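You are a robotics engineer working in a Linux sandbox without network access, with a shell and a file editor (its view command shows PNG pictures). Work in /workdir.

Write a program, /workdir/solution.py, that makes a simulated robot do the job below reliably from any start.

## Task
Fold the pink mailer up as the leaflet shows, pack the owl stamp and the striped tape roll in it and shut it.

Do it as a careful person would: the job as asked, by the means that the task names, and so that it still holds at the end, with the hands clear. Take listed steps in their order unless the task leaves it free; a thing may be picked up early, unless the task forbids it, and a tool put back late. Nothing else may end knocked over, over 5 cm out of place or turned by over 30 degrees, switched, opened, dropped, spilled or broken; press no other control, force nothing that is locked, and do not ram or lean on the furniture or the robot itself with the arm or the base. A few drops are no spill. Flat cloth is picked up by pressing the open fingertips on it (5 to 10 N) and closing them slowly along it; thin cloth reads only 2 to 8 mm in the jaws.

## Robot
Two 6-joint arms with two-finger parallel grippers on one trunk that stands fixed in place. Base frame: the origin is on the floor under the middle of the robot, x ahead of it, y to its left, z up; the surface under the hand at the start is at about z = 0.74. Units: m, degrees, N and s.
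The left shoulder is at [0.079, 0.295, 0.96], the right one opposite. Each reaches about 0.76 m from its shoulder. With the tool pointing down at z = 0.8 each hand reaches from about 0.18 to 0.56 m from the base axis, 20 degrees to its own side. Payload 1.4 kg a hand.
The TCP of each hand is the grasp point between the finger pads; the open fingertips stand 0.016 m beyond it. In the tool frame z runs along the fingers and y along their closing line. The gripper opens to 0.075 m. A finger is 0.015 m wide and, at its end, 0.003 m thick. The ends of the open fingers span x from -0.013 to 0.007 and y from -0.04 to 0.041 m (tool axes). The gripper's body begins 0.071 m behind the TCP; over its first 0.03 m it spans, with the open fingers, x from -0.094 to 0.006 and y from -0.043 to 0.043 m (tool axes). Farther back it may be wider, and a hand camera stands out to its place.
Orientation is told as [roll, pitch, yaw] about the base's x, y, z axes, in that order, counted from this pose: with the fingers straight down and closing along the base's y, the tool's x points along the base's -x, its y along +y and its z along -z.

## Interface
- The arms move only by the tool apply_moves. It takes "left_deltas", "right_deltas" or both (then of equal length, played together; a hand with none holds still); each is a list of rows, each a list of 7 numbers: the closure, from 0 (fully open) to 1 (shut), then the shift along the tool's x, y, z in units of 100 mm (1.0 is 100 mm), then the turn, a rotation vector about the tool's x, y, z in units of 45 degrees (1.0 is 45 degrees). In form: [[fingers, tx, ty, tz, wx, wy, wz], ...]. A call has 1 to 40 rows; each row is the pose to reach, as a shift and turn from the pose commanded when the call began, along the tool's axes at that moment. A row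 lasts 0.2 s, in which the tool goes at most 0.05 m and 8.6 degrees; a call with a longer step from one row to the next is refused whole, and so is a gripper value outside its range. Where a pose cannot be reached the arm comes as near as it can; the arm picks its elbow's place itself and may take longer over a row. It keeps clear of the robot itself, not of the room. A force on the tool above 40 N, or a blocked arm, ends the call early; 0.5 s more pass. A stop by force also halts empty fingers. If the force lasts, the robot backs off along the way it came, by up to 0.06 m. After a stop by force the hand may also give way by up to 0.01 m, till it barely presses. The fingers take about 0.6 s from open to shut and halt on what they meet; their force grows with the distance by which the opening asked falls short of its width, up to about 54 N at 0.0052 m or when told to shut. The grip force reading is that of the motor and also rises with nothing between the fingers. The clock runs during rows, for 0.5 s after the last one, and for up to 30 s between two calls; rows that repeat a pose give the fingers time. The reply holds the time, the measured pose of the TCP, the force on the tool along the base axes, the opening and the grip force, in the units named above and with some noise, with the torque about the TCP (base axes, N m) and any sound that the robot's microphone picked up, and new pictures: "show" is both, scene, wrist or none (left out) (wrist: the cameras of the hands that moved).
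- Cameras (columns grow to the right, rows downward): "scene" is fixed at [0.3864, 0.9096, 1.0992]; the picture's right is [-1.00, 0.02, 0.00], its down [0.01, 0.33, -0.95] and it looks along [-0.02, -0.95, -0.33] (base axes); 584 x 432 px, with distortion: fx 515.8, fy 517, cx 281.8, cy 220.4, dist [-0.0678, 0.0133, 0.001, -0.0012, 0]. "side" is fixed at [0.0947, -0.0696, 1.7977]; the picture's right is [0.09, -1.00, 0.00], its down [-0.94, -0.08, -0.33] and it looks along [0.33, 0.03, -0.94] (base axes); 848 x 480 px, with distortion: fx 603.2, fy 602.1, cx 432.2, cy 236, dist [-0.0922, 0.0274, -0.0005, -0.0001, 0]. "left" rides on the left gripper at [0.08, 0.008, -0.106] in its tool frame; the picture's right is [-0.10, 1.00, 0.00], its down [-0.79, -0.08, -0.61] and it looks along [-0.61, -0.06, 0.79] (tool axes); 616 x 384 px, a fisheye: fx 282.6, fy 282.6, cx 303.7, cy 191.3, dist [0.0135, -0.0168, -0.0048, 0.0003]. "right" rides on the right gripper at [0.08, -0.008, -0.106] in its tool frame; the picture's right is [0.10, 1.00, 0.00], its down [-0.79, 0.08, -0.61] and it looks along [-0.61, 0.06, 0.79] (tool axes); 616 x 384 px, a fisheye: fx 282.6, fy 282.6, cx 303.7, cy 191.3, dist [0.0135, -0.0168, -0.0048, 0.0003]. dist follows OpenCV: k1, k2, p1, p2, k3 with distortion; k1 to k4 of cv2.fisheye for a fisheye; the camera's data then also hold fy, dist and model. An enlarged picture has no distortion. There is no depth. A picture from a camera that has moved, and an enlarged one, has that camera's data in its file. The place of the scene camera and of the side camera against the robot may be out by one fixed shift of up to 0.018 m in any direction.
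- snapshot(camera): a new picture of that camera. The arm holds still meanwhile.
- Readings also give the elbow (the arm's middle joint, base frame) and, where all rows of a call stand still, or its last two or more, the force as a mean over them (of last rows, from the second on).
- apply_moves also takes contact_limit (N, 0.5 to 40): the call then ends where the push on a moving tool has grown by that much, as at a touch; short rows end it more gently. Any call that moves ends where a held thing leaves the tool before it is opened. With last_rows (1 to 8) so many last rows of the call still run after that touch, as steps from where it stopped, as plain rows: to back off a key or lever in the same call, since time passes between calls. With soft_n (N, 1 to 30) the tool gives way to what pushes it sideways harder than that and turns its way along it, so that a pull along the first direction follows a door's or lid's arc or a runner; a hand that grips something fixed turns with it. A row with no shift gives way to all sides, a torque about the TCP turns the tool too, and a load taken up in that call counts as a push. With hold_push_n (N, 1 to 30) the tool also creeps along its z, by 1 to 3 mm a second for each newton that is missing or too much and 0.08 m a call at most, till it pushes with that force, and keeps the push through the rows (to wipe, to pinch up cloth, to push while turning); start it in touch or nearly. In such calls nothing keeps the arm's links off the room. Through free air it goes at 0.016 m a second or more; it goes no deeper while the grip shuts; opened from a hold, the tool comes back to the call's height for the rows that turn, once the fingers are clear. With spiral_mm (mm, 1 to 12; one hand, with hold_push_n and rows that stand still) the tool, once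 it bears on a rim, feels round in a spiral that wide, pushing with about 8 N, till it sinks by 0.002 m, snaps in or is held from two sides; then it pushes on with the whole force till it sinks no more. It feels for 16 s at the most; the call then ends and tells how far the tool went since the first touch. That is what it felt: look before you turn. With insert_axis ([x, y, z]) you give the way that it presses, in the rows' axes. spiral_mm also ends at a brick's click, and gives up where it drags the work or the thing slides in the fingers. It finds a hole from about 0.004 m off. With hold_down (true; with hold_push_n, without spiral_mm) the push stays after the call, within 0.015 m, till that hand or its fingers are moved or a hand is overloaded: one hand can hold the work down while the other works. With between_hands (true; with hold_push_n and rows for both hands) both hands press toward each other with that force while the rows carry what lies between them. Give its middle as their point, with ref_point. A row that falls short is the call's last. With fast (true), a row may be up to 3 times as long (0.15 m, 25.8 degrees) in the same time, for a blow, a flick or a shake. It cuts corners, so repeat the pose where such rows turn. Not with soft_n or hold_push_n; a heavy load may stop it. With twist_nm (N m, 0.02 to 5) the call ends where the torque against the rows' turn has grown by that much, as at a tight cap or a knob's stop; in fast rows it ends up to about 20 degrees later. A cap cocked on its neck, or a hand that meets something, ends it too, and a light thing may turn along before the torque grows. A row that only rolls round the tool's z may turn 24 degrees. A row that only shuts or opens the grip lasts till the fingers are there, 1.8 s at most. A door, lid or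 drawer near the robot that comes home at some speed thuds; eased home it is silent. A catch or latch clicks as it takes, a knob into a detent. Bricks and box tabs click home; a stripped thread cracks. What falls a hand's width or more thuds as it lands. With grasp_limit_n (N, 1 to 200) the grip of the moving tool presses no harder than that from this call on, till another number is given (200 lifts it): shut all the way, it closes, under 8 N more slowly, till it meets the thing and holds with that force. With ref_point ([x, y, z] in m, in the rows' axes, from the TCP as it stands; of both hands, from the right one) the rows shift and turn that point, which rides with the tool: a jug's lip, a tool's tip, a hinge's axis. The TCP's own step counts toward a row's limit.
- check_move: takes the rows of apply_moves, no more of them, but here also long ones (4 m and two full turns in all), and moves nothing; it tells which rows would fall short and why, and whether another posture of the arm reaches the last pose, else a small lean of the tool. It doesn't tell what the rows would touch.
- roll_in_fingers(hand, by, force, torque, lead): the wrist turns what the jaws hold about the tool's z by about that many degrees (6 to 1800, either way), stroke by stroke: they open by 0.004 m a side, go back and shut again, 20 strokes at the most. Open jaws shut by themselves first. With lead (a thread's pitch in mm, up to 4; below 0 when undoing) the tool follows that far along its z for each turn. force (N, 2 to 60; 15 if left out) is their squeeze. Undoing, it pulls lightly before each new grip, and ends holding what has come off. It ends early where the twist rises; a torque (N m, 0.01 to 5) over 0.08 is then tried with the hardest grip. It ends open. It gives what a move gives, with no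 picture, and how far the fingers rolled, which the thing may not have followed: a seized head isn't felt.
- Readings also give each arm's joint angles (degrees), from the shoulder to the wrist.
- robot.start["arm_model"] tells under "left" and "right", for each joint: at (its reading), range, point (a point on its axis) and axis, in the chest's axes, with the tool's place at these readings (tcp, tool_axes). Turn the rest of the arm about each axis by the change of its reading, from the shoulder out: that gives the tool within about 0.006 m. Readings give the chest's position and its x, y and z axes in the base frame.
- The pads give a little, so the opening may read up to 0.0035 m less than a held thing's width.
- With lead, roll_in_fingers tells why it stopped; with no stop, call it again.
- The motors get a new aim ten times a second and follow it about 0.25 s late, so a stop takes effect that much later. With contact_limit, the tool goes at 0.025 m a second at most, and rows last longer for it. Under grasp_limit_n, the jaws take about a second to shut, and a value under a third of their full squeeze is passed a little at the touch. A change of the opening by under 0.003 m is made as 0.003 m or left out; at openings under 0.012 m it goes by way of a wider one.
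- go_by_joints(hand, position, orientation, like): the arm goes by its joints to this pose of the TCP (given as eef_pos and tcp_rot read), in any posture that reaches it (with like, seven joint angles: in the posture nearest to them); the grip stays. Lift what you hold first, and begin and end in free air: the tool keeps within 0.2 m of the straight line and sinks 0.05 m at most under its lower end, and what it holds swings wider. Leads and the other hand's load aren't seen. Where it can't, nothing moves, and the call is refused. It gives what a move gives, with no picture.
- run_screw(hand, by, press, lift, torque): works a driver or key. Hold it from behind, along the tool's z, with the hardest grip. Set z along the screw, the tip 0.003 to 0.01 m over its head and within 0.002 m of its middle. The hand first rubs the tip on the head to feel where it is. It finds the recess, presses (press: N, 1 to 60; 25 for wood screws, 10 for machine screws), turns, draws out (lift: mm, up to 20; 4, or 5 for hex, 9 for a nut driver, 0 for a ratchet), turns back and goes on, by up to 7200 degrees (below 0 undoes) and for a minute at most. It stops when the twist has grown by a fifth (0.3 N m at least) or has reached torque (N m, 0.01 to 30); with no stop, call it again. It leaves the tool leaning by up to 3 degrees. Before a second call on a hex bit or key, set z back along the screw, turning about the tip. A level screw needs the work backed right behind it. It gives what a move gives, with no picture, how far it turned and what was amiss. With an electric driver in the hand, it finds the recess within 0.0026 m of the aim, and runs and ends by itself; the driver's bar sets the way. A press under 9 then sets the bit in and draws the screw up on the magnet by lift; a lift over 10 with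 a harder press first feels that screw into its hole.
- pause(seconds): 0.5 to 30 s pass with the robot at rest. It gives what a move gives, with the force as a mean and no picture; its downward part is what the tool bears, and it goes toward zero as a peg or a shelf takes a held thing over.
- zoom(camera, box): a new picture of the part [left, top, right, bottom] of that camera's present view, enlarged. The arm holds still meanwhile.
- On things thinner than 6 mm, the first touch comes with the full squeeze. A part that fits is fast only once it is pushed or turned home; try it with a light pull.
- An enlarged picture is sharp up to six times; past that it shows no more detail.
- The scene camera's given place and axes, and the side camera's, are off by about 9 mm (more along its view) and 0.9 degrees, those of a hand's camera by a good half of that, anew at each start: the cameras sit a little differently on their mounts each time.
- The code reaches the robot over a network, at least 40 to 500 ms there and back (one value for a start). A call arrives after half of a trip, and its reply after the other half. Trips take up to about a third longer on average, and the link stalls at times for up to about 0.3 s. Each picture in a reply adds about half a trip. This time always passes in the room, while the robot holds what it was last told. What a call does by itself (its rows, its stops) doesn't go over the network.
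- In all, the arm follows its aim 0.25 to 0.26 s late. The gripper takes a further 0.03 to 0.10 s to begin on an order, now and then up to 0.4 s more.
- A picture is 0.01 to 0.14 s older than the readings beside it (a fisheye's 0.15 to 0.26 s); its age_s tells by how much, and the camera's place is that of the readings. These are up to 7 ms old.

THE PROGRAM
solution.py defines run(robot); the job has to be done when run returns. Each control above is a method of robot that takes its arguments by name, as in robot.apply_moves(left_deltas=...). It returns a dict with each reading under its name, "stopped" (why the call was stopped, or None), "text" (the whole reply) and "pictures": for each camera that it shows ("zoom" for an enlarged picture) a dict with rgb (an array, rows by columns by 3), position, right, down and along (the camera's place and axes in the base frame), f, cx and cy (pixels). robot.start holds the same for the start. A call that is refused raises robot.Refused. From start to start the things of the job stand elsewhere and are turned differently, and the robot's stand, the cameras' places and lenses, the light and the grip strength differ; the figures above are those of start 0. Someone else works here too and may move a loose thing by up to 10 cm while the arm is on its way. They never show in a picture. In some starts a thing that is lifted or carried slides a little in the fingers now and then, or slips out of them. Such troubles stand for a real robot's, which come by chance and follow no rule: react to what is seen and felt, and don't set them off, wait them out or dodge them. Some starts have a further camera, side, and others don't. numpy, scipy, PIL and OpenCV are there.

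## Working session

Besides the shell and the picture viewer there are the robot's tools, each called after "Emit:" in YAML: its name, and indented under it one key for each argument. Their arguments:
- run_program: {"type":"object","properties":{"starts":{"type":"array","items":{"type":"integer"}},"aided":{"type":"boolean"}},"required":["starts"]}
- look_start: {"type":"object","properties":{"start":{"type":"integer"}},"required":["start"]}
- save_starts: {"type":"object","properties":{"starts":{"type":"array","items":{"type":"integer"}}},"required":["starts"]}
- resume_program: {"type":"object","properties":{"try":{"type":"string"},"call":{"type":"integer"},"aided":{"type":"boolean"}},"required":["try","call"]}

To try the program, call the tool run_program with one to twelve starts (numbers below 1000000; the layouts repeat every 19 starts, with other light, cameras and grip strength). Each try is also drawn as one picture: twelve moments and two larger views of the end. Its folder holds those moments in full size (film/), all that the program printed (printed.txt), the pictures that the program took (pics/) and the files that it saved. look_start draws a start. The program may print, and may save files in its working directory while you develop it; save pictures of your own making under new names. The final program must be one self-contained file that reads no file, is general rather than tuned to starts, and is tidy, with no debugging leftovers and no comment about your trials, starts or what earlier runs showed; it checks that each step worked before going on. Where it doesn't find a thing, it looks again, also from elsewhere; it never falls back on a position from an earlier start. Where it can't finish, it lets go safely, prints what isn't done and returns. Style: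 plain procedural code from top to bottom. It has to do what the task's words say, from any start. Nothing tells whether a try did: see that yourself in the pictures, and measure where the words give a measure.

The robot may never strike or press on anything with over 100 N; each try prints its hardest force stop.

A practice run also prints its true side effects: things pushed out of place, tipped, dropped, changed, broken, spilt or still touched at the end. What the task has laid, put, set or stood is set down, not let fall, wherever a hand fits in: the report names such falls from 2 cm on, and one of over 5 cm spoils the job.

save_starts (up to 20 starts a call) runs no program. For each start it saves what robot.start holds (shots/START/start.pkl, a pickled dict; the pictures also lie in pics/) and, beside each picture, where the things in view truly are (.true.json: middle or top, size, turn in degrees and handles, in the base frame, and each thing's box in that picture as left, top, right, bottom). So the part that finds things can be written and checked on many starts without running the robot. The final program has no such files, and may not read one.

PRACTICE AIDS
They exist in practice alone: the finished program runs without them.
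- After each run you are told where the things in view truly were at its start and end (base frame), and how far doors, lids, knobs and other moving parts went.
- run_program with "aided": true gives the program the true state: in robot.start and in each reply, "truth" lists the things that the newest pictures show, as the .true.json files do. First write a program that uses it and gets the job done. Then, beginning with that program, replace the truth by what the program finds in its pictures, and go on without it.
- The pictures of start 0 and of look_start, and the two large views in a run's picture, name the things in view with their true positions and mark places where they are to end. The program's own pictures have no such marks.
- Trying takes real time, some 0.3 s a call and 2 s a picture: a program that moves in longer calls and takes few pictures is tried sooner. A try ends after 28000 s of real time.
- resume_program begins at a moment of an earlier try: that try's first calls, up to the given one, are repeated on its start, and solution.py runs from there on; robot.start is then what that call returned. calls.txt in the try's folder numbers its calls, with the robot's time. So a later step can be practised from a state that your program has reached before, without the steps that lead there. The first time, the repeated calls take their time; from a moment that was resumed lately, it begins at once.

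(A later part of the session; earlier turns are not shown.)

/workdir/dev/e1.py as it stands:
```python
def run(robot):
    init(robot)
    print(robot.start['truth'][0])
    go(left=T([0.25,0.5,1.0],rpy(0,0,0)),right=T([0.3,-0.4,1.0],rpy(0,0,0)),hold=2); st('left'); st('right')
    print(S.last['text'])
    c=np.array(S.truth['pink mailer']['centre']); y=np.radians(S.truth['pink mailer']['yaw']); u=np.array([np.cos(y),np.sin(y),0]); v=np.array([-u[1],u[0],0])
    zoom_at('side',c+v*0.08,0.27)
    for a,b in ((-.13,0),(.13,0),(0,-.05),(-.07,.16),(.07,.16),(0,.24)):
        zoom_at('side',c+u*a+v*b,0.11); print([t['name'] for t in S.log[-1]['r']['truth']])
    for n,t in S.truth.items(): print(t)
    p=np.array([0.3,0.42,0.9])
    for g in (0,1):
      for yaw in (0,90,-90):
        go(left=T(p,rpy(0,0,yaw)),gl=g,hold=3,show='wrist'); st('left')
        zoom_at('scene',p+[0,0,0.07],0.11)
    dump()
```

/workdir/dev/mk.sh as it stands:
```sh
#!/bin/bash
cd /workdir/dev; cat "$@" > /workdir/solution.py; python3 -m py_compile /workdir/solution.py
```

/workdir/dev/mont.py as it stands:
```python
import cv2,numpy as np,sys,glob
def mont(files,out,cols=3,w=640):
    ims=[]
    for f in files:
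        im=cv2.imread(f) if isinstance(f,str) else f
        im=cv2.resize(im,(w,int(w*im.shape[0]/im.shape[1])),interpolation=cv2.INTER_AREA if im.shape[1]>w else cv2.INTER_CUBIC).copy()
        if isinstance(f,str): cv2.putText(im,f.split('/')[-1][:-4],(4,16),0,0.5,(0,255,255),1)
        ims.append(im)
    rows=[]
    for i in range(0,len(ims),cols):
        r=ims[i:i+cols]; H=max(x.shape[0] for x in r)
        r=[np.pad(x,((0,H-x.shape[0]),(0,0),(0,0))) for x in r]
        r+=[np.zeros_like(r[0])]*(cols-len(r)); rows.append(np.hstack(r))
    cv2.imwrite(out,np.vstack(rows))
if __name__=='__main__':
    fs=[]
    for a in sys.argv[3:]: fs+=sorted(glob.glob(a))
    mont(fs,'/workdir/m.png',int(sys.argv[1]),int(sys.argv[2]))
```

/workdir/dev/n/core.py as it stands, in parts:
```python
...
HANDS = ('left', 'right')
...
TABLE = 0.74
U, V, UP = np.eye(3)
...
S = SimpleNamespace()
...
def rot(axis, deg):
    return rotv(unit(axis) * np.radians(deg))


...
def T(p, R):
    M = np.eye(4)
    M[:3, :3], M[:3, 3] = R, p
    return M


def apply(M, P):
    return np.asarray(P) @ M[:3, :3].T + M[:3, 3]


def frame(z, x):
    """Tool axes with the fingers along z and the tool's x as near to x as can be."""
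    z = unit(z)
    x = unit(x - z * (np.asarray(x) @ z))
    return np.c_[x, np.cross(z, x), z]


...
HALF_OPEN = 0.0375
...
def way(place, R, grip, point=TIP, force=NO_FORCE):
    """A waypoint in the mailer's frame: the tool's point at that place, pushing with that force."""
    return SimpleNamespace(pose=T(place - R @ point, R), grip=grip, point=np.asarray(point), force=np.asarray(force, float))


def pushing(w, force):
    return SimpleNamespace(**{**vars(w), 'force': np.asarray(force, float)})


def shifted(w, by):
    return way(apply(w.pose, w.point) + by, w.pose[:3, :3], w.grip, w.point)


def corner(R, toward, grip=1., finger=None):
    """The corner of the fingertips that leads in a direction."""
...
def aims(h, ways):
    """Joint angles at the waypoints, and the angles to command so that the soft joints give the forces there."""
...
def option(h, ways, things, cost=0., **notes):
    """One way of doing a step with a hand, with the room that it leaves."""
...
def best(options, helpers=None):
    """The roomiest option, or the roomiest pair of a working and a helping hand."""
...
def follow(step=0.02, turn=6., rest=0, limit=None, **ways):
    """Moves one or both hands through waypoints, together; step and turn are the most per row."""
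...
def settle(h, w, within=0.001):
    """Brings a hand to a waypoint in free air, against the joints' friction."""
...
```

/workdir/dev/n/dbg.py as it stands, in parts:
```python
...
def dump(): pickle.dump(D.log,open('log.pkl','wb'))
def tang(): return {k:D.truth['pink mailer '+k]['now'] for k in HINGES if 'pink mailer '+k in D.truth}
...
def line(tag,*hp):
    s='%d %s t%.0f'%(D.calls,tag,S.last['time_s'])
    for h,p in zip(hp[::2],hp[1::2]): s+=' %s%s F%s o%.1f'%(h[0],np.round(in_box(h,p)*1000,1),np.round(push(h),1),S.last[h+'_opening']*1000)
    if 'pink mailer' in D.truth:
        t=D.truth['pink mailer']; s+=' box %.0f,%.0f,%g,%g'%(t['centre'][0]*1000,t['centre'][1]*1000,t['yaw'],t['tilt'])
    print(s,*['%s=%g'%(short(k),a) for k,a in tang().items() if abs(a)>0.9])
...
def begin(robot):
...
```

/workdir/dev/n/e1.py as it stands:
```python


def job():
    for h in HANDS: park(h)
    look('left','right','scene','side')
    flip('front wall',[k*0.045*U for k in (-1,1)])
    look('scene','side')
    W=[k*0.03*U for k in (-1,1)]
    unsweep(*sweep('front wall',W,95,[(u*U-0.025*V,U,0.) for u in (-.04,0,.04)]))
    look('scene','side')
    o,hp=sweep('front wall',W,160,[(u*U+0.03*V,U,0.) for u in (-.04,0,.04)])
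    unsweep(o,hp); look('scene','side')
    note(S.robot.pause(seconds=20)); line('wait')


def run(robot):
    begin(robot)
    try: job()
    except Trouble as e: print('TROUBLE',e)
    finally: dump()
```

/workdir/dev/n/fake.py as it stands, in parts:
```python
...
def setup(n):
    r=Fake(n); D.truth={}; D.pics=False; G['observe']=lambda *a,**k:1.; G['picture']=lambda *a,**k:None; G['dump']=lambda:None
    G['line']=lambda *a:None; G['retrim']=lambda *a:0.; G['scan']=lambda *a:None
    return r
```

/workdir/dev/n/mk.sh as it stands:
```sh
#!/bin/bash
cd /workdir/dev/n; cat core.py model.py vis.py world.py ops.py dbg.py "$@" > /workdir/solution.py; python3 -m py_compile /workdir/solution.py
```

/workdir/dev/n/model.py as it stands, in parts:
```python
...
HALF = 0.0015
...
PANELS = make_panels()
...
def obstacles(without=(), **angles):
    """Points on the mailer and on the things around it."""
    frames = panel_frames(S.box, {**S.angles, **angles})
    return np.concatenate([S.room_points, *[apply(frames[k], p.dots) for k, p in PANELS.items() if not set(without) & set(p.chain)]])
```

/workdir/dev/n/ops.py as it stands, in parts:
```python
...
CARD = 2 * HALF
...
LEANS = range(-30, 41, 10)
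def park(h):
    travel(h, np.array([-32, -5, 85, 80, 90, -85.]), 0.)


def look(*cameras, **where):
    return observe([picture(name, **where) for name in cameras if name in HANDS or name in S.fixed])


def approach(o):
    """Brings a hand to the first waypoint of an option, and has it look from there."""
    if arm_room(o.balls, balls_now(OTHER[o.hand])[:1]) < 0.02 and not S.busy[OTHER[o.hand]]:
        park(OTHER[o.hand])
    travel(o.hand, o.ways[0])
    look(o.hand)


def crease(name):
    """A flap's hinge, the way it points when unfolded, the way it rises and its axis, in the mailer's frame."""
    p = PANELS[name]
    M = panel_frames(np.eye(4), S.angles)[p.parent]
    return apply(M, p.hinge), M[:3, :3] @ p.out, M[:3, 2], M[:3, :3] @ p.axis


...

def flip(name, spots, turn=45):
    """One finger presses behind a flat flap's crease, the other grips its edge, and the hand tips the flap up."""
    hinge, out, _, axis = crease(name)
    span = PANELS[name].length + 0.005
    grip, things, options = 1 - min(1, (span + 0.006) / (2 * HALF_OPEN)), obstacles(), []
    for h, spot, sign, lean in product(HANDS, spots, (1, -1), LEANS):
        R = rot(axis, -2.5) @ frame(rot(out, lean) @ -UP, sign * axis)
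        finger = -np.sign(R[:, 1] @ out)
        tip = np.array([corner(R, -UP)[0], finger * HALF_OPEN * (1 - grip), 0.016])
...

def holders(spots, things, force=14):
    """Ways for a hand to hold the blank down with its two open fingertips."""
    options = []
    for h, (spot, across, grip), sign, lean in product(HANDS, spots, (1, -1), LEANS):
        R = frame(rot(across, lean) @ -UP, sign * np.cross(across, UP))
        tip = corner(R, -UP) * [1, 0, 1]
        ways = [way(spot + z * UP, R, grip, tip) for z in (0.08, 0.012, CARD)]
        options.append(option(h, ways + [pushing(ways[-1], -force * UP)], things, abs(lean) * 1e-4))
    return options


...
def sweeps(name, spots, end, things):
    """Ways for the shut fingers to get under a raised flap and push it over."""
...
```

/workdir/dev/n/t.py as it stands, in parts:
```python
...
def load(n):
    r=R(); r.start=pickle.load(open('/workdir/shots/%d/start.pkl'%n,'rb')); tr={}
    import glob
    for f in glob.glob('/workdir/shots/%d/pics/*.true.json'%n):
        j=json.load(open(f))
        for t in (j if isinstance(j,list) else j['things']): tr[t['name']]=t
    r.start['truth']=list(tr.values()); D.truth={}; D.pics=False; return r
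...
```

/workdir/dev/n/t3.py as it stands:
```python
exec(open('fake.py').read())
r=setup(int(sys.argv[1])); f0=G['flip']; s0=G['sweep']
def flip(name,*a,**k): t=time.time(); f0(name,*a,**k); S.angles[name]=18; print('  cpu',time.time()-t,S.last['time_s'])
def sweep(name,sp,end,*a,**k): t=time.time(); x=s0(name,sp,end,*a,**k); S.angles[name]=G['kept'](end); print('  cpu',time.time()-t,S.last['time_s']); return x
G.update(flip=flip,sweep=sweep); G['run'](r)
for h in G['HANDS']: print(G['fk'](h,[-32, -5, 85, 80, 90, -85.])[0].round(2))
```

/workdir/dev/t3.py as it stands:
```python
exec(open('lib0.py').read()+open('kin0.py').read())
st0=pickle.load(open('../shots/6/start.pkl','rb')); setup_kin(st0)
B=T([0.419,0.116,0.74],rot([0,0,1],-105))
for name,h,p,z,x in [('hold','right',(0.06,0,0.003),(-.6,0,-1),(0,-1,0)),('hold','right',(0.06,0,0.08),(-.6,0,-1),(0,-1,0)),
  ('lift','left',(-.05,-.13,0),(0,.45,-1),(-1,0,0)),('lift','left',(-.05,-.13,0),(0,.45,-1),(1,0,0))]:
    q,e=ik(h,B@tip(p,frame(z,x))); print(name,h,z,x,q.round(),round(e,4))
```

View /workdir/m.png

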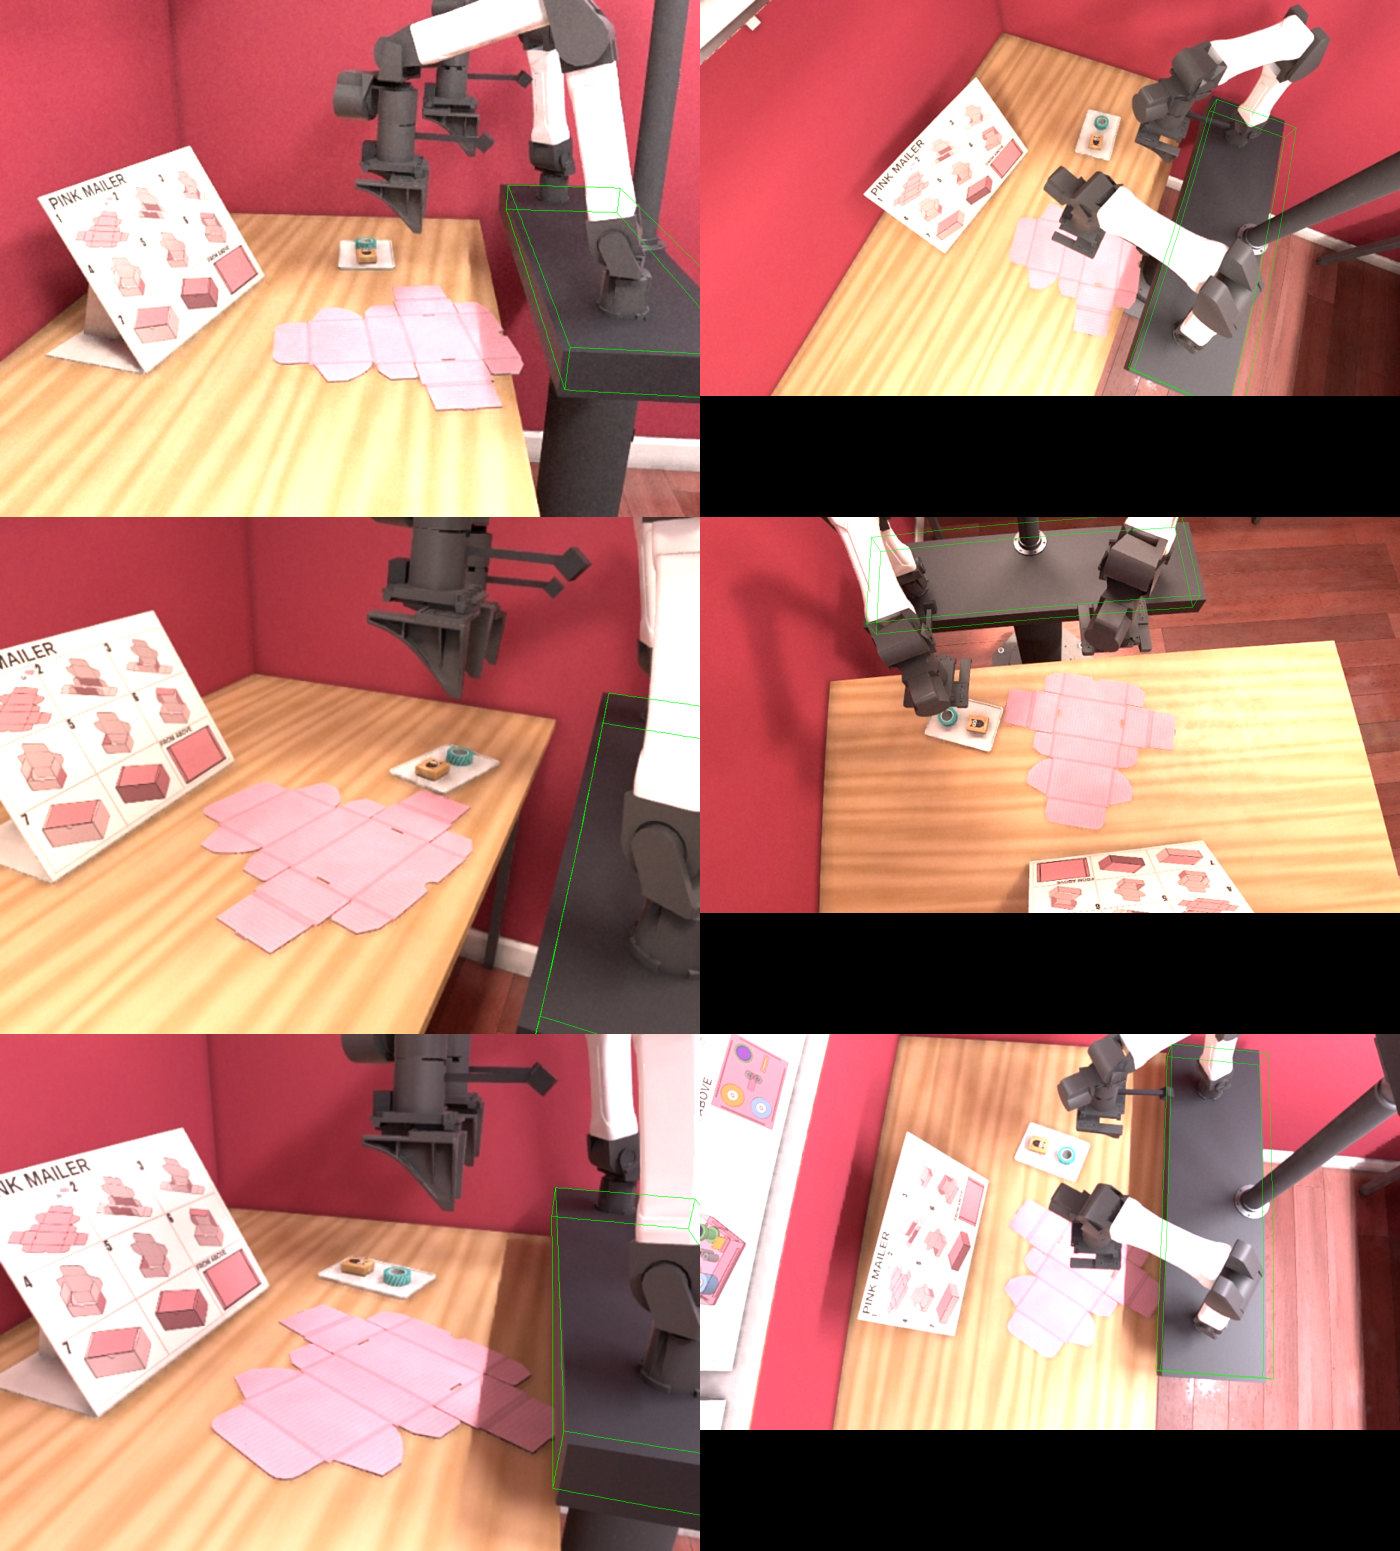

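```bash
cd /workdir/dev/n; sed -i 's/^BEAM = .*/BEAM = np.array([[-0.1, -0.42, 0.8], [0.16, 0.42, 0.86]])/' core.py; ./mk.sh e1.py; cat > t4.py <<'EOF'
exec(open('fake.py').read())
r=setup(4); G['begin'](r); globals().update(G)
for h in HANDS: S.offset[h]*=0
name='front wall'
def tr(*a):
    try: o=best(*a); return '%s%3.0f'%((o[0] if isinstance(o,tuple) else o).hand[0],S.room*1000)
    except Trouble: return ' -- '
for x,y,yaw in eval(sys.argv[1]):
    S.box=T([x,y,TABLE],rot(UP,yaw)); S.angles[name]=18; th=obstacles([name])
    A=sweeps(name,[k*U for k in (-.04,.04)],95,th); B=holders([(u*U-0.025*V,U,0.) for u in (-.04,0,.04)],obstacles())
    S.angles[name]=50
    C=sweeps(name,[k*U for k in (-.04,.04)],160,th); E=holders([(u*U+v*V,U,0.) for u in (-.04,.04) for v in (.04,.09)],obstacles())
    print(x,y,yaw,tr(A),tr(A,B),tr(C),tr(C,E),flush=True)
EOF
python3 t4.py "[(.419,.116,-105),(.391,.113,-68),(.367,.23,-63),(.347,.149,-29),(.291,.225,-147),(.35,.1,-90),(.38,.1,-90),(.38,0,-90),(.35,.15,-60),(.35,.15,-120),(.35,.15,0),(.35,.15,-180)]"
```

```text
0.419 0.116 -105 l 21 l 13 r 38 r 36
0.391 0.113 -68 l 26 r 19 l 36 r 31
0.367 0.23 -63 r 15 r 15 l 31 r 22
0.347 0.149 -29 r 31 r 26 r 37 r 37
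0.291 0.225 -147 l 18 l  8 l 32 l 32
0.35 0.1 -90  --   --   --   -- 
0.38 0.1 -90  --   --  l 19 r 24
0.38 0 -90  --   --  l 19 l 13
0.35 0.15 -60 l 11 r  3 l 22 r 22
0.35 0.15 -120 l 12 l 12 l 28 l 28
0.35 0.15 0 r 32 r 24 r 42 r 40
0.35 0.15 -180 l 32 l 21 l 43 l 43
```

```bash
cd /workdir/dev/n; ./mk.sh e1.py; python3 t3.py 8 | grep -v '^ *\[\['
```

```text
flip front wall left 0.028366567215080553 [[37 20 139 2 82 -31]
 [17 47 97 57 48 -51]]
  cpu 0.13808059692382812 30.599999999999998
sweep front wall right 0.02183755319015387 [[59 32 136 -30 88 -44]
 [53 30 122 -14 85 -48]] [-0.43 0.52 -0.74] [0.87 0 -0.5]
  cpu 1.056654453277588 57.199999999999996
sweep front wall right 0.019420165875863933 [[66 33 130 -25 110 -48]
 [59 43 112 -19 105 -54]] [-0.19 0.69 -0.69] [0.97 0 -0.26]
  cpu 1.4486501216888428 89.2
  [0.8 0.57 0.18 0.5]
  [-0.03 0.34 -0.94 1.1]
  [0 0 0 1]]]
  [-0.8 0.57 -0.18 -0.5]
  [-0.03 -0.34 -0.94 1.1]
  [0 0 0 1]]]
```

Emit:
run_program:
  starts: [8]
  aided: true

```text
start 8: the program ran to its end; ended at 73 s after 37 calls; force stops 1, the hardest at 40 N; side effects: none; picture: runs/017_start8/film.png
truly, at the start (base frame, m): pink mailer middle [0.391, 0.113, 0.741], turned -68.0 degrees; owl stamp middle [0.464, -0.299, 0.753], turned -38.0 degrees; pink mailer inside top [0.395, 0.114, 0.743], turned -68.0 degrees; striped tape roll middle [0.519, -0.239, 0.753], turned 137.0 degrees; pink mailer front wall middle [0.314, 0.082, 0.741], turned to 0.0 degrees (shut 90.0, open 0.0); pink mailer left front ear middle [0.276, 0.182, 0.741], turned to -0.0 degrees (shut 90.0, open 0.0); pink mailer right front ear middle [0.355, -0.017, 0.741], turned to -0.0 degrees (shut 90.0, open 0.0); pink mailer left outer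 wall middle [0.347, 0.224, 0.741], turned to -0.0 degrees (shut 90.0, open 0.0); pink mailer left wall top middle [0.334, 0.257, 0.741], turned to -0.0 degrees (shut 90.0, open 0.0); pink mailer right outer wall middle [0.435, 0.001, 0.741], turned to -0.0 degrees (shut 90.0, open 0.0); pink mailer left inner wall middle [0.322, 0.288, 0.741], turned to -0.0 degrees (shut 90.0, open 0.0); pink mailer back wall middle [0.468, 0.143, 0.741], turned to -0.0 degrees (shut 90.0, open 0.0); pink mailer right wall top middle [0.448, -0.031, 0.741], turned to -0.0 degrees (shut 90.0, open 0.0); pink mailer left back ear middle [0.427, 0.243, 0.741], turned to 0.0 degrees (shut 90.0, open 0.0); pink mailer right inner wall middle [0.461, -0.063, 0.741], turned to -0.0 degrees (shut 90.0, open 0.0); pink mailer right back ear middle [0.507, 0.043, 0.741], turned to 0.0 degrees (shut 90.0, open 0.0)
truly, at the end (base frame, m): pink mailer middle [0.39, 0.111, 0.742], turned -68.0 degrees; owl stamp middle [0.464, -0.299, 0.753], turned -38.0 degrees; pink mailer inside top [0.394, 0.113, 0.743], turned -68.0 degrees; striped tape roll middle [0.519, -0.239, 0.753], turned 137.0 degrees; pink mailer front wall middle [0.314, 0.08, 0.742], turned to 1.4 degrees (shut 90.0, open 0.0); pink mailer left outer wall middle [0.345, 0.223, 0.742], turned to 0.0 degrees (shut 90.0, open 0.0); pink mailer left front ear middle [0.274, 0.18, 0.742], turned to 0.0 degrees (shut 90.0, open 0.0); pink mailer right front ear middle [0.355, -0.019, 0.742], turned to -0.0 degrees (shut 90.0, open 0.0); pink mailer back wall middle [0.467, 0.143, 0.742], turned to -0.0 degrees (shut 90.0, open 0.0); pink mailer left wall top middle [0.332, 0.255, 0.742], turned to -0.0 degrees (shut 90.0, open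 0.0); pink mailer left back ear middle [0.426, 0.242, 0.742], turned to 0.0 degrees (shut 90.0, open 0.0); pink mailer left inner wall middle [0.32, 0.286, 0.742], turned to -0.0 degrees (shut 90.0, open 0.0); pink mailer right outer wall middle [0.435, 0.0, 0.742], turned to 0.1 degrees (shut 90.0, open 0.0); pink mailer right back ear middle [0.506, 0.042, 0.742], turned to 0.1 degrees (shut 90.0, open 0.0); pink mailer right wall top middle [0.448, -0.032, 0.742], turned to -0.0 degrees (shut 90.0, open 0.0); pink mailer lid middle [0.543, 0.173, 0.742], turned to 0.0 degrees (shut 90.0, open 0.0)
truly, parts that move: pink mailer front wall turns from 90 (shut) to 0 (open) degrees: 0 at the start, 0 to 14.8 on the way, 1.4 at the end; pink mailer left front ear turns from 90 (shut) to 0 (open) degrees: -0 at the start, -0 to -0 on the way, 0 at the end; pink mailer right front ear turns from 90 (shut) to 0 (open) degrees: -0 at the start, -0 to -0 on the way, -0 at the end; pink mailer left outer wall turns from 90 (shut) to 0 (open) degrees: -0 at the start, -0 to 0.1 on the way, 0 at the end; pink mailer left wall top turns from 90 (shut) to 0 (open) degrees: -0 at the start, -0 to -0 on the way, -0 at the end; pink mailer right outer wall turns from 90 (shut) to 0 (open) degrees: -0 at the start, -0 to 0.2 on the way, 0.1 at the end; pink mailer left inner wall turns from 90 (shut) to 0 (open) degrees: -0 at the start, -0 to -0 on the way, -0 at the end; pink mailer back wall turns from 90 (shut) to 0 (open) degrees: -0 at the start, -0 to -0 on the way, -0 at the end
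0 see scene,side 0.97  t0 box 391,113,-68,0
0 see right,left 0.91  t0 box 391,113,-68,0
6 see left,right,scene,side 0.84  t8 box 391,113,-68,0
flip front wall left 0.028743126287729723 [[36 20 139 3 82 -31]
 [16 47 98 57 48 -52]]
8 see left 0.82  t15 box 391,113,-68,0
10 over t19 l[-45.5 -46.7 9] F[1.2 0.3 -3.6] o75.0 box 391,113,-68,0
11 press t22 l[-51 -51.3 1.1] F[2.3 -0.6 -19.9] o74.9 box 391,113,-68,0
12 grip t29 l[-50.7 -52.8 1.5] F[2.2 -0.8 -19.7] o63.0 box 388,112,-68,0
13 turn t31 l[-51.6 -51.3 1.6] F[2.1 -1.6 -16] o63.0 box 388,112,-68,0 fw=2.8
14 turn t33 l[-51.6 -52 1.5] F[2 -1.8 -15.2] o60.2 box 388,112,-68,0 fw=9.2
15 turn t34 l[-52.1 -51.4 1.2] F[1.7 -2.1 -13.6] o60.2 box 388,112,-68,0 fw=14.8
16 turn t36 l[-52 -50 0] F[1.5 -1.9 -12.5] o55.1 box 388,112,-68,0
17 turn t38 l[-52.3 -50 -1] F[1.4 -1.7 -11.4] o55.0 box 388,112,-68,0
18 turn t39 l[-52.7 -49.8 -1.5] F[1.3 -1.5 -11] o55.0 box 388,112,-68,0
19 turn t40 l[-52.8 -49.7 -1.9] F[1.4 -1.2 -10.8] o54.8 box 388,112,-68,0
20 turn t42 l[-53.2 -49.9 -2.4] F[1.5 -0.8 -10.8] o54.8 box 388,112,-68,0 fw=1
21 see left 0.79  t42 box 388,112,-68,0 fw=1
22 open t44 l[-49.3 -57.3 6.5] F[0.6 0.5 -4.9] o74.5 box 388,112,-68,0 fw=1
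23 off t46 l[-58 -24.7 64.3] F[-0.8 1.4 1.8] o74.8 box 390,111,-68,0 fw=1.4
25 see scene,side 0.97  t46 box 390,111,-68,0 fw=1.4
sweep front wall right 0.022380915138805413 [[59 34 137 -33 88 -44]
 [54 31 121 -14 85 -48]] [-0.43 0.52 -0.74] [0.87 0 -0.5]
27 see left 0.80  t52 box 390,111,-68,0 fw=1.4
31 hold t61 l[-40.1 -22.8 0.5] F[0.7 -0.9 -13.5] o74.8 box 390,111,-68,0 fw=1.4
33 see right 0.74  t67 box 390,111,-68,0 fw=1.4
   MSG 37 ['stopped in row 2 (right hand): the force on the tool passed its limit at 40 N (the readings are from after the stop); the commanded pose is now the measured one']
TROUBLE a move was cut short: stopped in row 2 (right hand): the force on the tool passed its limit at 40 N (the readings are from after the stop); the commanded pose is now the measured one
```

```bash
cd /workdir/dev/n; cat > lg.py <<'EOF'
import pickle,sys,glob
d=sorted(glob.glob('/workdir/runs/'+sys.argv[1]+'*'))[-1]; L=pickle.load(open(d+'/log.pkl','rb'))
for i in range(int(sys.argv[2]),min(len(L),int(sys.argv[3])+1)):
    r=L[i]['r']; print(i,*[r.get(k) for k in sys.argv[4:]])
EOF
python3 lg.py 017 9 23 time_s left_opening left_grasp_force left_wrist_force; cat /workdir/runs/017*/calls.txt | sed -n 9,16p | cut -c1-200; python3 lg.py 017 12 12 text; cd /workdir; python3 dev/mont.py 3 600 'runs/017*/v008*' 'runs/017*/v021*' 'runs/017*/v033*'
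```

```text
9 17.5 0.075 0.0 [-0.2, 0.6, 1.1]
10 18.8 0.075 0.2 [0.5, 0.2, 0.9]
11 22.2 0.0749 0.1 [-2.1, 1.0, 17.7]
12 29.1 0.063 5.7 [-0.6, 0.7, 18.0]
13 30.6 0.063 5.3 [-4.5, 1.2, 16.0]
14 32.6 0.0602 8.2 [-2.6, -0.1, 15.3]
15 34.0 0.0602 8.1 [-3.8, -0.2, 14.5]
16 36.0 0.0551 0.1 [-1.5, 0.4, 11.3]
17 37.5 0.055 0.1 [-2.9, 0.2, 13.3]
18 39.0 0.055 0.0 [-3.2, 0.6, 11.6]
19 40.5 0.0548 0.1 [-1.7, 0.5, 10.3]
20 41.9 0.0548 0.2 [-4.4, 0.9, 11.1]
21 None None None None
22 44.5 0.0745 0.1 [-2.0, 1.9, 5.2]
23 46.1 0.0748 0.0 [-1.6, -0.2, -2.5]
9 17.5 s apply_moves
10 18.8 s apply_moves
11 22.2 s apply_moves
12 29.1 s apply_moves
13 30.6 s apply_moves
14 32.6 s apply_moves
15 34.0 s apply_moves
16 36.0 s apply_moves
12 time_s: 29.1
left_eef_pos: [0.2892, 0.1223, 0.7578]
left_tcp_rot: [1.5, -20.0, -69.5]
left_wrist_force: [-0.6, 0.7, 18.0]
left_mean force: [-0.4, 1.14, 17.6]
left_moment: [0.1, -0.06, -0.08]
left_opening: 0.063
left_grasp_force: 5.7
left_joint angles: [36.9, 19.9, 0.0, 139.6, 2.7, 80.6, -30.9]
left_elbow: [0.148, 0.234, 1.2081]
right_eef_pos: [0.2974, -0.501, 1.0973]
right_tcp_rot: [-19.9, -1.6, 53.0]
right_wrist_force: [1.1, -1.2, 0.3]
right_mean force: [0.69, -0.64, 0.3]
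right_moment: [-0.02, 0.02, -0.03]
right_opening: 0.075
right_grasp_force: 0.0
right_joint angles: [-32.0, -4.7, 0.0, 84.8, 79.9, 90.3, -84.7]
right_elbow: [0.059, -0.2989, 1.223]
left joints allow a turn about the tool's z of: [40.0, -30.0]
chest position: [-0.0002, 0.0001, 0.9599]
chest axes: [[1.0, 0.0, 0.0002], [0.0, 1.0, 0.0001], [-0.0002, -0.0001, 1.0]]
```

View /workdir/m.png

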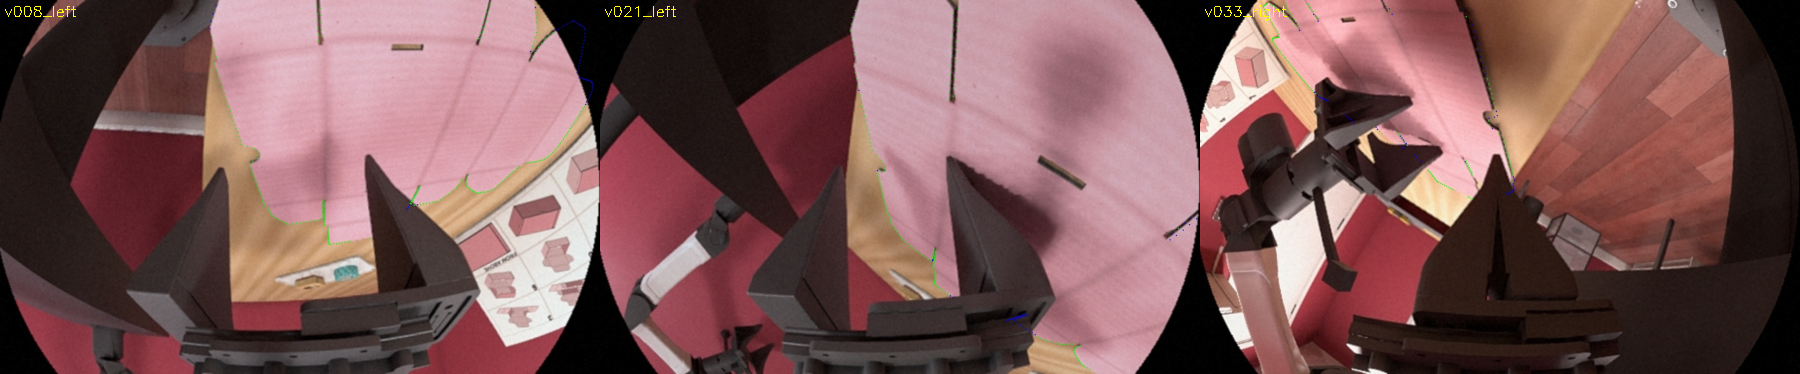

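```bash
cd /workdir/dev/n; python3 - <<'EOF'
s=open('ops.py').read()
a=s.index('def flip('); b=s.index('def holders(')
s=s[:a]+'''def flip(name, spots, turn=45, squeeze=8, press=16, behind=0.008, slow=False):
    """One finger presses behind a flat flap's crease, the other grips its edge, and the hand tips the flap up."""
    hinge, out, _, axis = crease(name)
    span = PANELS[name].length + behind
    grip, things, options = 1 - min(1, (span + 0.005) / (2 * HALF_OPEN)), obstacles(), []
    for h, spot, sign, lean in product(HANDS, spots, (1, -1), LEANS):
        R = rot(axis, -np.degrees(CARD / span) - 0.5) @ frame(rot(out, lean) @ -UP, sign * axis)
        finger = -np.sign(R[:, 1] @ out)
        tip = np.array([corner(R, -UP)[0], finger * HALF_OPEN * (1 - grip), 0.016])
        place = hinge + spot - behind * out + HALF * UP
        ways = [way(place + z * UP, R, grip, tip) for z in (0.05, 0.005, -0.003)]
        ways.append(way(place + 0.25 * span * out - 0.002 * UP, R, grip, tip - 0.25 * span * finger * V, -press * UP))
        tip = tip * [1, 0, 1] + finger * (span / 2 + 0.001) * V
        ways += [way(place - 0.001 * out, rot(axis, a) @ R, grip, tip, -press * UP) for a in np.linspace(3, turn, 8)]
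        ways.append(shifted(ways[-1], 0.04 * (UP - ways[-1].pose[:3, 2])))
        options.append(option(h, ways, things, abs(lean) * 1e-4))
    o = best(options)
    h, ways = o.hand, o.ways
    print('flip',name,h,round(S.room,3),aims(h,ways)[0][2].round(),ways[0].pose[:3,2].round(2),ways[0].pose[:3,0].round(2),np.round(apply(ways[1].pose,ways[1].point)*1000,1))
    approach(o)
    settle(h, ways[1]); line('over',h,ways[1].point)
    follow(0.003, rest=1, **{h: ways[2]}); line('touch',h,ways[1].point,h,ways[1].point*[1,-1,1])
    follow(0.005, rest=1, **{h: ways[3]}); line('press',h,ways[1].point,h,ways[1].point*[1,-1,1])
    for w in ways[3:-1]:
        w.grip = grip + 0.25
    follow(rest=1, limit=squeeze, **{h: ways[3]}); line('grip %s'%S.last[h+'_grasp_force'],h,ways[4].point,h,ways[4].point*[1,-1,1])
    for w in ways[4:-1] if slow else [ways[4:-1]]:
        follow(0.01, 3, **{h: w}); line('turn %s'%S.last[h+'_grasp_force'],h,ways[4].point)
    ways[-2].grip = max(0., grip - 0.05)
    follow(rest=3, **{h: pushing(ways[-2], -3 * UP)})
    follow(**{h: ways[-1]}); line('off',h,ways[3].point)


'''+s[b:]
open('ops.py','w').write(s)
EOF
cat > e1.py <<'EOF'


def job():
    for h in HANDS: park(h)
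    look('left','right','scene')
    flip('front wall',[k*0.045*U for k in (-1,1)],slow=True)
    flip('front wall',[k*0.045*U for k in (-1,1)],squeeze=12,press=19) if tang()['front wall']<6 else 0
    flip('left back ear',[0.078*V])
    flip('right back ear',[0.078*V],squeeze=5,press=12)
    flip('left lid wing',[0.173*V],squeeze=8,slow=True)
    flip('tuck flap',[k*0.03*U for k in (-1,1)],squeeze=10)
    flip('left inner wall',[k*0.028*V for k in (-1,1)],behind=0.01)
    look('scene')


def run(robot):
    begin(robot)
    try: job()
    except Trouble as e: print('TROUBLE',e)
    finally: dump()
EOF
./mk.sh e1.py; python3 t3.py 6 | grep -v '^ *\[\['
```

```text
flip front wall right 0.03 [55 44 101 6 82 -19] [-0.5 0.04 -0.86] [0.87 0.03 -0.5] [45 -43.6 8]
  cpu 0.12724590301513672 32.0
flip front wall right 0.022 [55 44 101 6 82 -19] [-0.5 0.04 -0.86] [0.87 0.03 -0.5] [45 -43.6 8]
  cpu 0.08216643333435059 51.0
flip left back ear left 0.031 [11 59 67 44 86 -3] [0.06 0.17 -0.98] [0.01 -0.98 -0.17] [-77 78 8]
  cpu 0.1444694995880127 74.79999999999998
flip right back ear left 0.031 [38 73 40 59 97 22] [-0.06 0.17 -0.98] [-0.01 -0.98 -0.17] [77 78 8]
  cpu 0.06567621231079102 90.59999999999998
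flip left lid wing left 0.03 [12 62 65 23 86 -1] [0.05 0.5 -0.86] [0.03 -0.87 -0.5] [-68.5 173 8]
  cpu 0.07417011260986328 113.8
TROUBLE no room for the hands
  [0.8 0.57 0.18 0.5]
  [-0.03 0.34 -0.94 1.1]
  [0 0 0 1]]]
  [-0.8 0.57 -0.18 -0.5]
  [-0.03 -0.34 -0.94 1.1]
  [0 0 0 1]]]
```

```bash
cd /workdir/dev/n; sed -i "/tuck flap/d" e1.py; ./mk.sh e1.py; python3 t3.py 6 | grep -v '^ *\[' | tail -3
```

```text
  cpu 0.12291359901428223 113.8
flip left inner wall left 0.027 [0 48 89 43 87 -15] [0.05 0 -1] [0 -1 0] [-148 -28 8]
  cpu 0.13214898109436035 129.6
```

Emit:
run_program:
  starts: [6]
  aided: true

```text
start 6: the program ran to its end; ended at 160 s after 72 calls; force stops 0; side effects: none; picture: runs/018_start6/film.png
truly, at the start (base frame, m): pink mailer middle [0.419, 0.116, 0.741], turned -105.0 degrees; owl stamp middle [0.41, -0.171, 0.753], turned 165.0 degrees; pink mailer inside top [0.423, 0.115, 0.743], turned -105.0 degrees; striped tape roll middle [0.383, -0.249, 0.753], turned -20.0 degrees; order tray middle [0.397, -0.209, 0.744], turned 160.0 degrees; pink mailer right inner wall middle [0.371, -0.067, 0.741], turned to -0.0 degrees (shut 90.0, open 0.0); pink mailer right wall top middle [0.38, -0.034, 0.741], turned to -0.0 degrees (shut 90.0, open 0.0); pink mailer front wall middle [0.339, 0.137, 0.741], turned to 0.0 degrees (shut 90.0, open 0.0); pink mailer right outer wall middle [0.388, 0.0, 0.741], turned to -0.0 degrees (shut 90.0, open 0.0); pink mailer right front ear middle [0.313, 0.032, 0.741], turned to -0.0 degrees (shut 90.0, open 0.0); pink mailer left front ear middle [0.367, 0.24, 0.741], turned to -0.0 degrees (shut 90.0, open 0.0); pink mailer right back ear middle [0.471, -0.009,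 0.741], turned to 0.0 degrees (shut 90.0, open 0.0); pink mailer left outer wall middle [0.449, 0.232, 0.741], turned to -0.0 degrees (shut 90.0, open 0.0); pink mailer right lid wing middle [0.552, -0.023, 0.741], turned to 0.0 degrees (shut 90.0, open 0.0); pink mailer left wall top middle [0.458, 0.266, 0.741], turned to -0.0 degrees (shut 90.0, open 0.0); pink mailer back wall middle [0.499, 0.095, 0.741], turned to -0.0 degrees (shut 90.0, open 0.0)
truly, at the end (base frame, m): pink mailer middle [0.412, 0.108, 0.742], turned -104.0 degrees; owl stamp middle [0.409, -0.174, 0.753], turned 166.0 degrees; pink mailer inside top [0.416, 0.107, 0.743], turned -104.0 degrees; striped tape roll middle [0.383, -0.251, 0.753], turned -19.0 degrees; pink mailer left wall top middle [0.45, 0.258, 0.742], turned to -0.6 degrees (shut 90.0, open 0.0); pink mailer left inner wall middle [0.458, 0.289, 0.75], turned to 16.9 degrees (shut 90.0, open 0.0); pink mailer left outer wall middle [0.441, 0.224, 0.742], turned to 0.0 degrees (shut 90.0, open 0.0); pink mailer left front ear middle [0.36, 0.232, 0.748], turned to -0.0 degrees (shut 90.0, open 0.0); pink mailer left back ear middle [0.517, 0.191, 0.748], turned to 16.6 degrees (shut 90.0, open 0.0); pink mailer front wall middle [0.333, 0.128, 0.748], turned to 12.0 degrees (shut 90.0, open 0.0); pink mailer back wall middle [0.493, 0.087, 0.742], turned to -0.0 degrees (shut 90.0, open 0.0); pink mailer left lid wing middle [0.596, 0.163, 0.748], turned to 15.8 degrees (shut 90.0, open 0.0); pink mailer lid middle [0.571, 0.067, 0.742], turned to 0.0 degrees (shut 90.0, open 0.0); pink mailer right front ear middle [0.307, 0.023, 0.748], turned to 0.0 degrees (shut 90.0, open 0.0); pink mailer right outer wall middle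 [0.383, -0.009, 0.742], turned to -0.0 degrees (shut 90.0, open 0.0); pink mailer right back ear middle [0.465, -0.017, 0.742], turned to 0.1 degrees (shut 90.0, open 0.0)
truly, parts that move: pink mailer right inner wall turns from 90 (shut) to 0 (open) degrees: -0 at the start, -0 to -0 on the way, -0 at the end; pink mailer right wall top turns from 90 (shut) to 0 (open) degrees: -0 at the start, -0 to -0 on the way, 0 at the end; pink mailer front wall turns from 90 (shut) to 0 (open) degrees: 0 at the start, 0 to 33.2 on the way, 12 at the end; pink mailer right outer wall turns from 90 (shut) to 0 (open) degrees: -0 at the start, -0 to 0.1 on the way, -0 at the end; pink mailer right front ear turns from 90 (shut) to 0 (open) degrees: -0 at the start, -0 to -0 on the way, 0 at the end; pink mailer left front ear turns from 90 (shut) to 0 (open) degrees: -0 at the start, -0 to -0 on the way, -0 at the end; pink mailer right back ear turns from 90 (shut) to 0 (open) degrees: 0 at the start, 0 to 0.1 on the way, 0.1 at the end; pink mailer left outer wall turns from 90 (shut) to 0 (open) degrees: -0 at the start, -0.1 to 0.3 on the way, 0 at the end
 -1] [0.05 0.5 -0.86] [0.03 -0.87 -0.5] [-68.5 173 8.2]
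45 see left 0.98  t103 box 417,111,-104,0 fw=12 lbe=16.6
47 over t106 l[-68.6 173.2 8.3] F[-0.1 0.4 -0.9] o67.2 box 417,111,-104,0 fw=12 lbe=16.6
48 touch t108 l[-68.4 172.7 4.9] F[-0.1 1.4 -2.6] o66.9 l[-135.3 172.7 1.2] F[-0.1 1.4 -2.6] o66.9 box 417,111,-104,0 fw=12 lbe=16.6
49 press t114 l[-69.7 167.5 0.7] F[-0.7 0.8 -17.8] o66.9 l[-136.6 167.8 -1.4] F[-0.7 0.8 -17.8] o66.9 box 417,111,-104,0 fw=12 lbe=16.6
50 grip 6.8 t120 l[-71.5 167.7 0.7] F[-0.7 0.7 -17.7] o60.3 l[-135.5 167.8 -1.3] F[-0.7 0.7 -17.7] o60.3 box 419,113,-104,0 fw=12 lbe=16.6
51 turn 5.0 t121 l[-68.8 167.2 0.5] F[-2.2 0 -16.9] o60.3 box 419,113,-104,0 fw=12 lbe=16.6 llw=1.3
52 turn 5.3 t122 l[-68.8 166.5 0.3] F[-2.2 0.2 -16.8] o60.0 box 419,113,-104,0 fw=12 lbe=16.6 llw=8.6
53 turn 8.2 t123 l[-70.1 166.9 0.5] F[-2.1 -0.1 -16.4] o57.5 box 419,113,-104,0 fw=12 lbe=16.6 llw=15.5
54 turn 6.7 t124 l[-69.2 167.9 1.4] F[-2.2 -0.3 -16.1] o57.3 box 419,113,-104,0 fw=12 lbe=16.6 llw=22.2
55 turn 5.4 t126 l[-69.7 167.5 0.2] F[-1.9 -0.6 -15.4] o54.1 box 418,112,-104,0 fw=12 lbe=16.6 llw=27.7
56 turn 4.7 t128 l[-70.3 168.1 0.1] F[-1.5 -0.9 -15.1] o50.6 box 418,112,-104,0 fw=12 lbe=16.6 llw=32.5
57 turn 4.3 t129 l[-70.3 168.9 0.1] F[-1.3 -0.9 -14.8] o50.6 box 418,112,-104,0 fw=12 lbe=16.6 llw=38.3
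58 turn 12.3 t130 l[-70.8 168.5 -0.9] F[-0.9 -0.9 -14.6] o49.0 box 418,112,-104,0 fw=12 lbe=16.6 llw=44.5
60 off t135 l[-58.3 150.5 71] F[0.8 -0.7 0.9] o67.6 box 412,110,-104,0 fw=12 lbe=16.6 llw=15.8
flip left inner wall left 0.027 [1 51 85 45 87 -15] [0.05 0 -1] [0 -1 0] [-148 -28 8]
62 see left 0.66  t137 box 412,110,-104,0 fw=12 lbe=16.6 llw=15.8
65 over t142 l[-148 -27.5 7.7] F[-0 0 -0.8] o74.5 box 412,110,-104,0 fw=12 lbe=16.6 llw=15.8
66 touch t143 l[-148.4 -27.2 5.3] F[0 0 -3.3] o74.5 l[-223.3 -27.3 1.3] F[0 0 -3.3] o74.5 box 412,110,-104,0 fw=12 lbe=16.6 llw=15.8
67 press t146 l[-148.5 -28.4 3] F[-0.7 -1.3 -17.5] o74.3 l[-223.4 -28.2 0.7] F[-0.7 -1.3 -17.5] o74.3 box 412,110,-104,0 fw=12 lbe=16.6 llw=15.8
68 grip 8.4 t152 l[-151.7 -28.4 2.8] F[-0.5 -1.1 -17.6] o66.0 l[-224.2 -28.2 0.7] F[-0.5 -1.1 -17.6] o66.0 box 413,114,-105,0 fw=12 lbe=16.6 llw=15.8
69 turn 10.3 t156 l[-147.7 -27.9 0.1] F[-1.3 -1 -14.1] o57.0 box 413,111,-104,0 fw=12 lbe=16.6 liw=43.9 llw=15.8
71 off t160 l[-134.8 -28.1 78.5] F[1.2 -0 1.2] o75.0 box 412,108,-104,0 fw=12 lbe=16.6 liw=16.9 llw=15.8
72 see scene 0.50  t160 box 412,108,-104,0 fw=12 lbe=16.6 liw=16.9 llw=15.8
```

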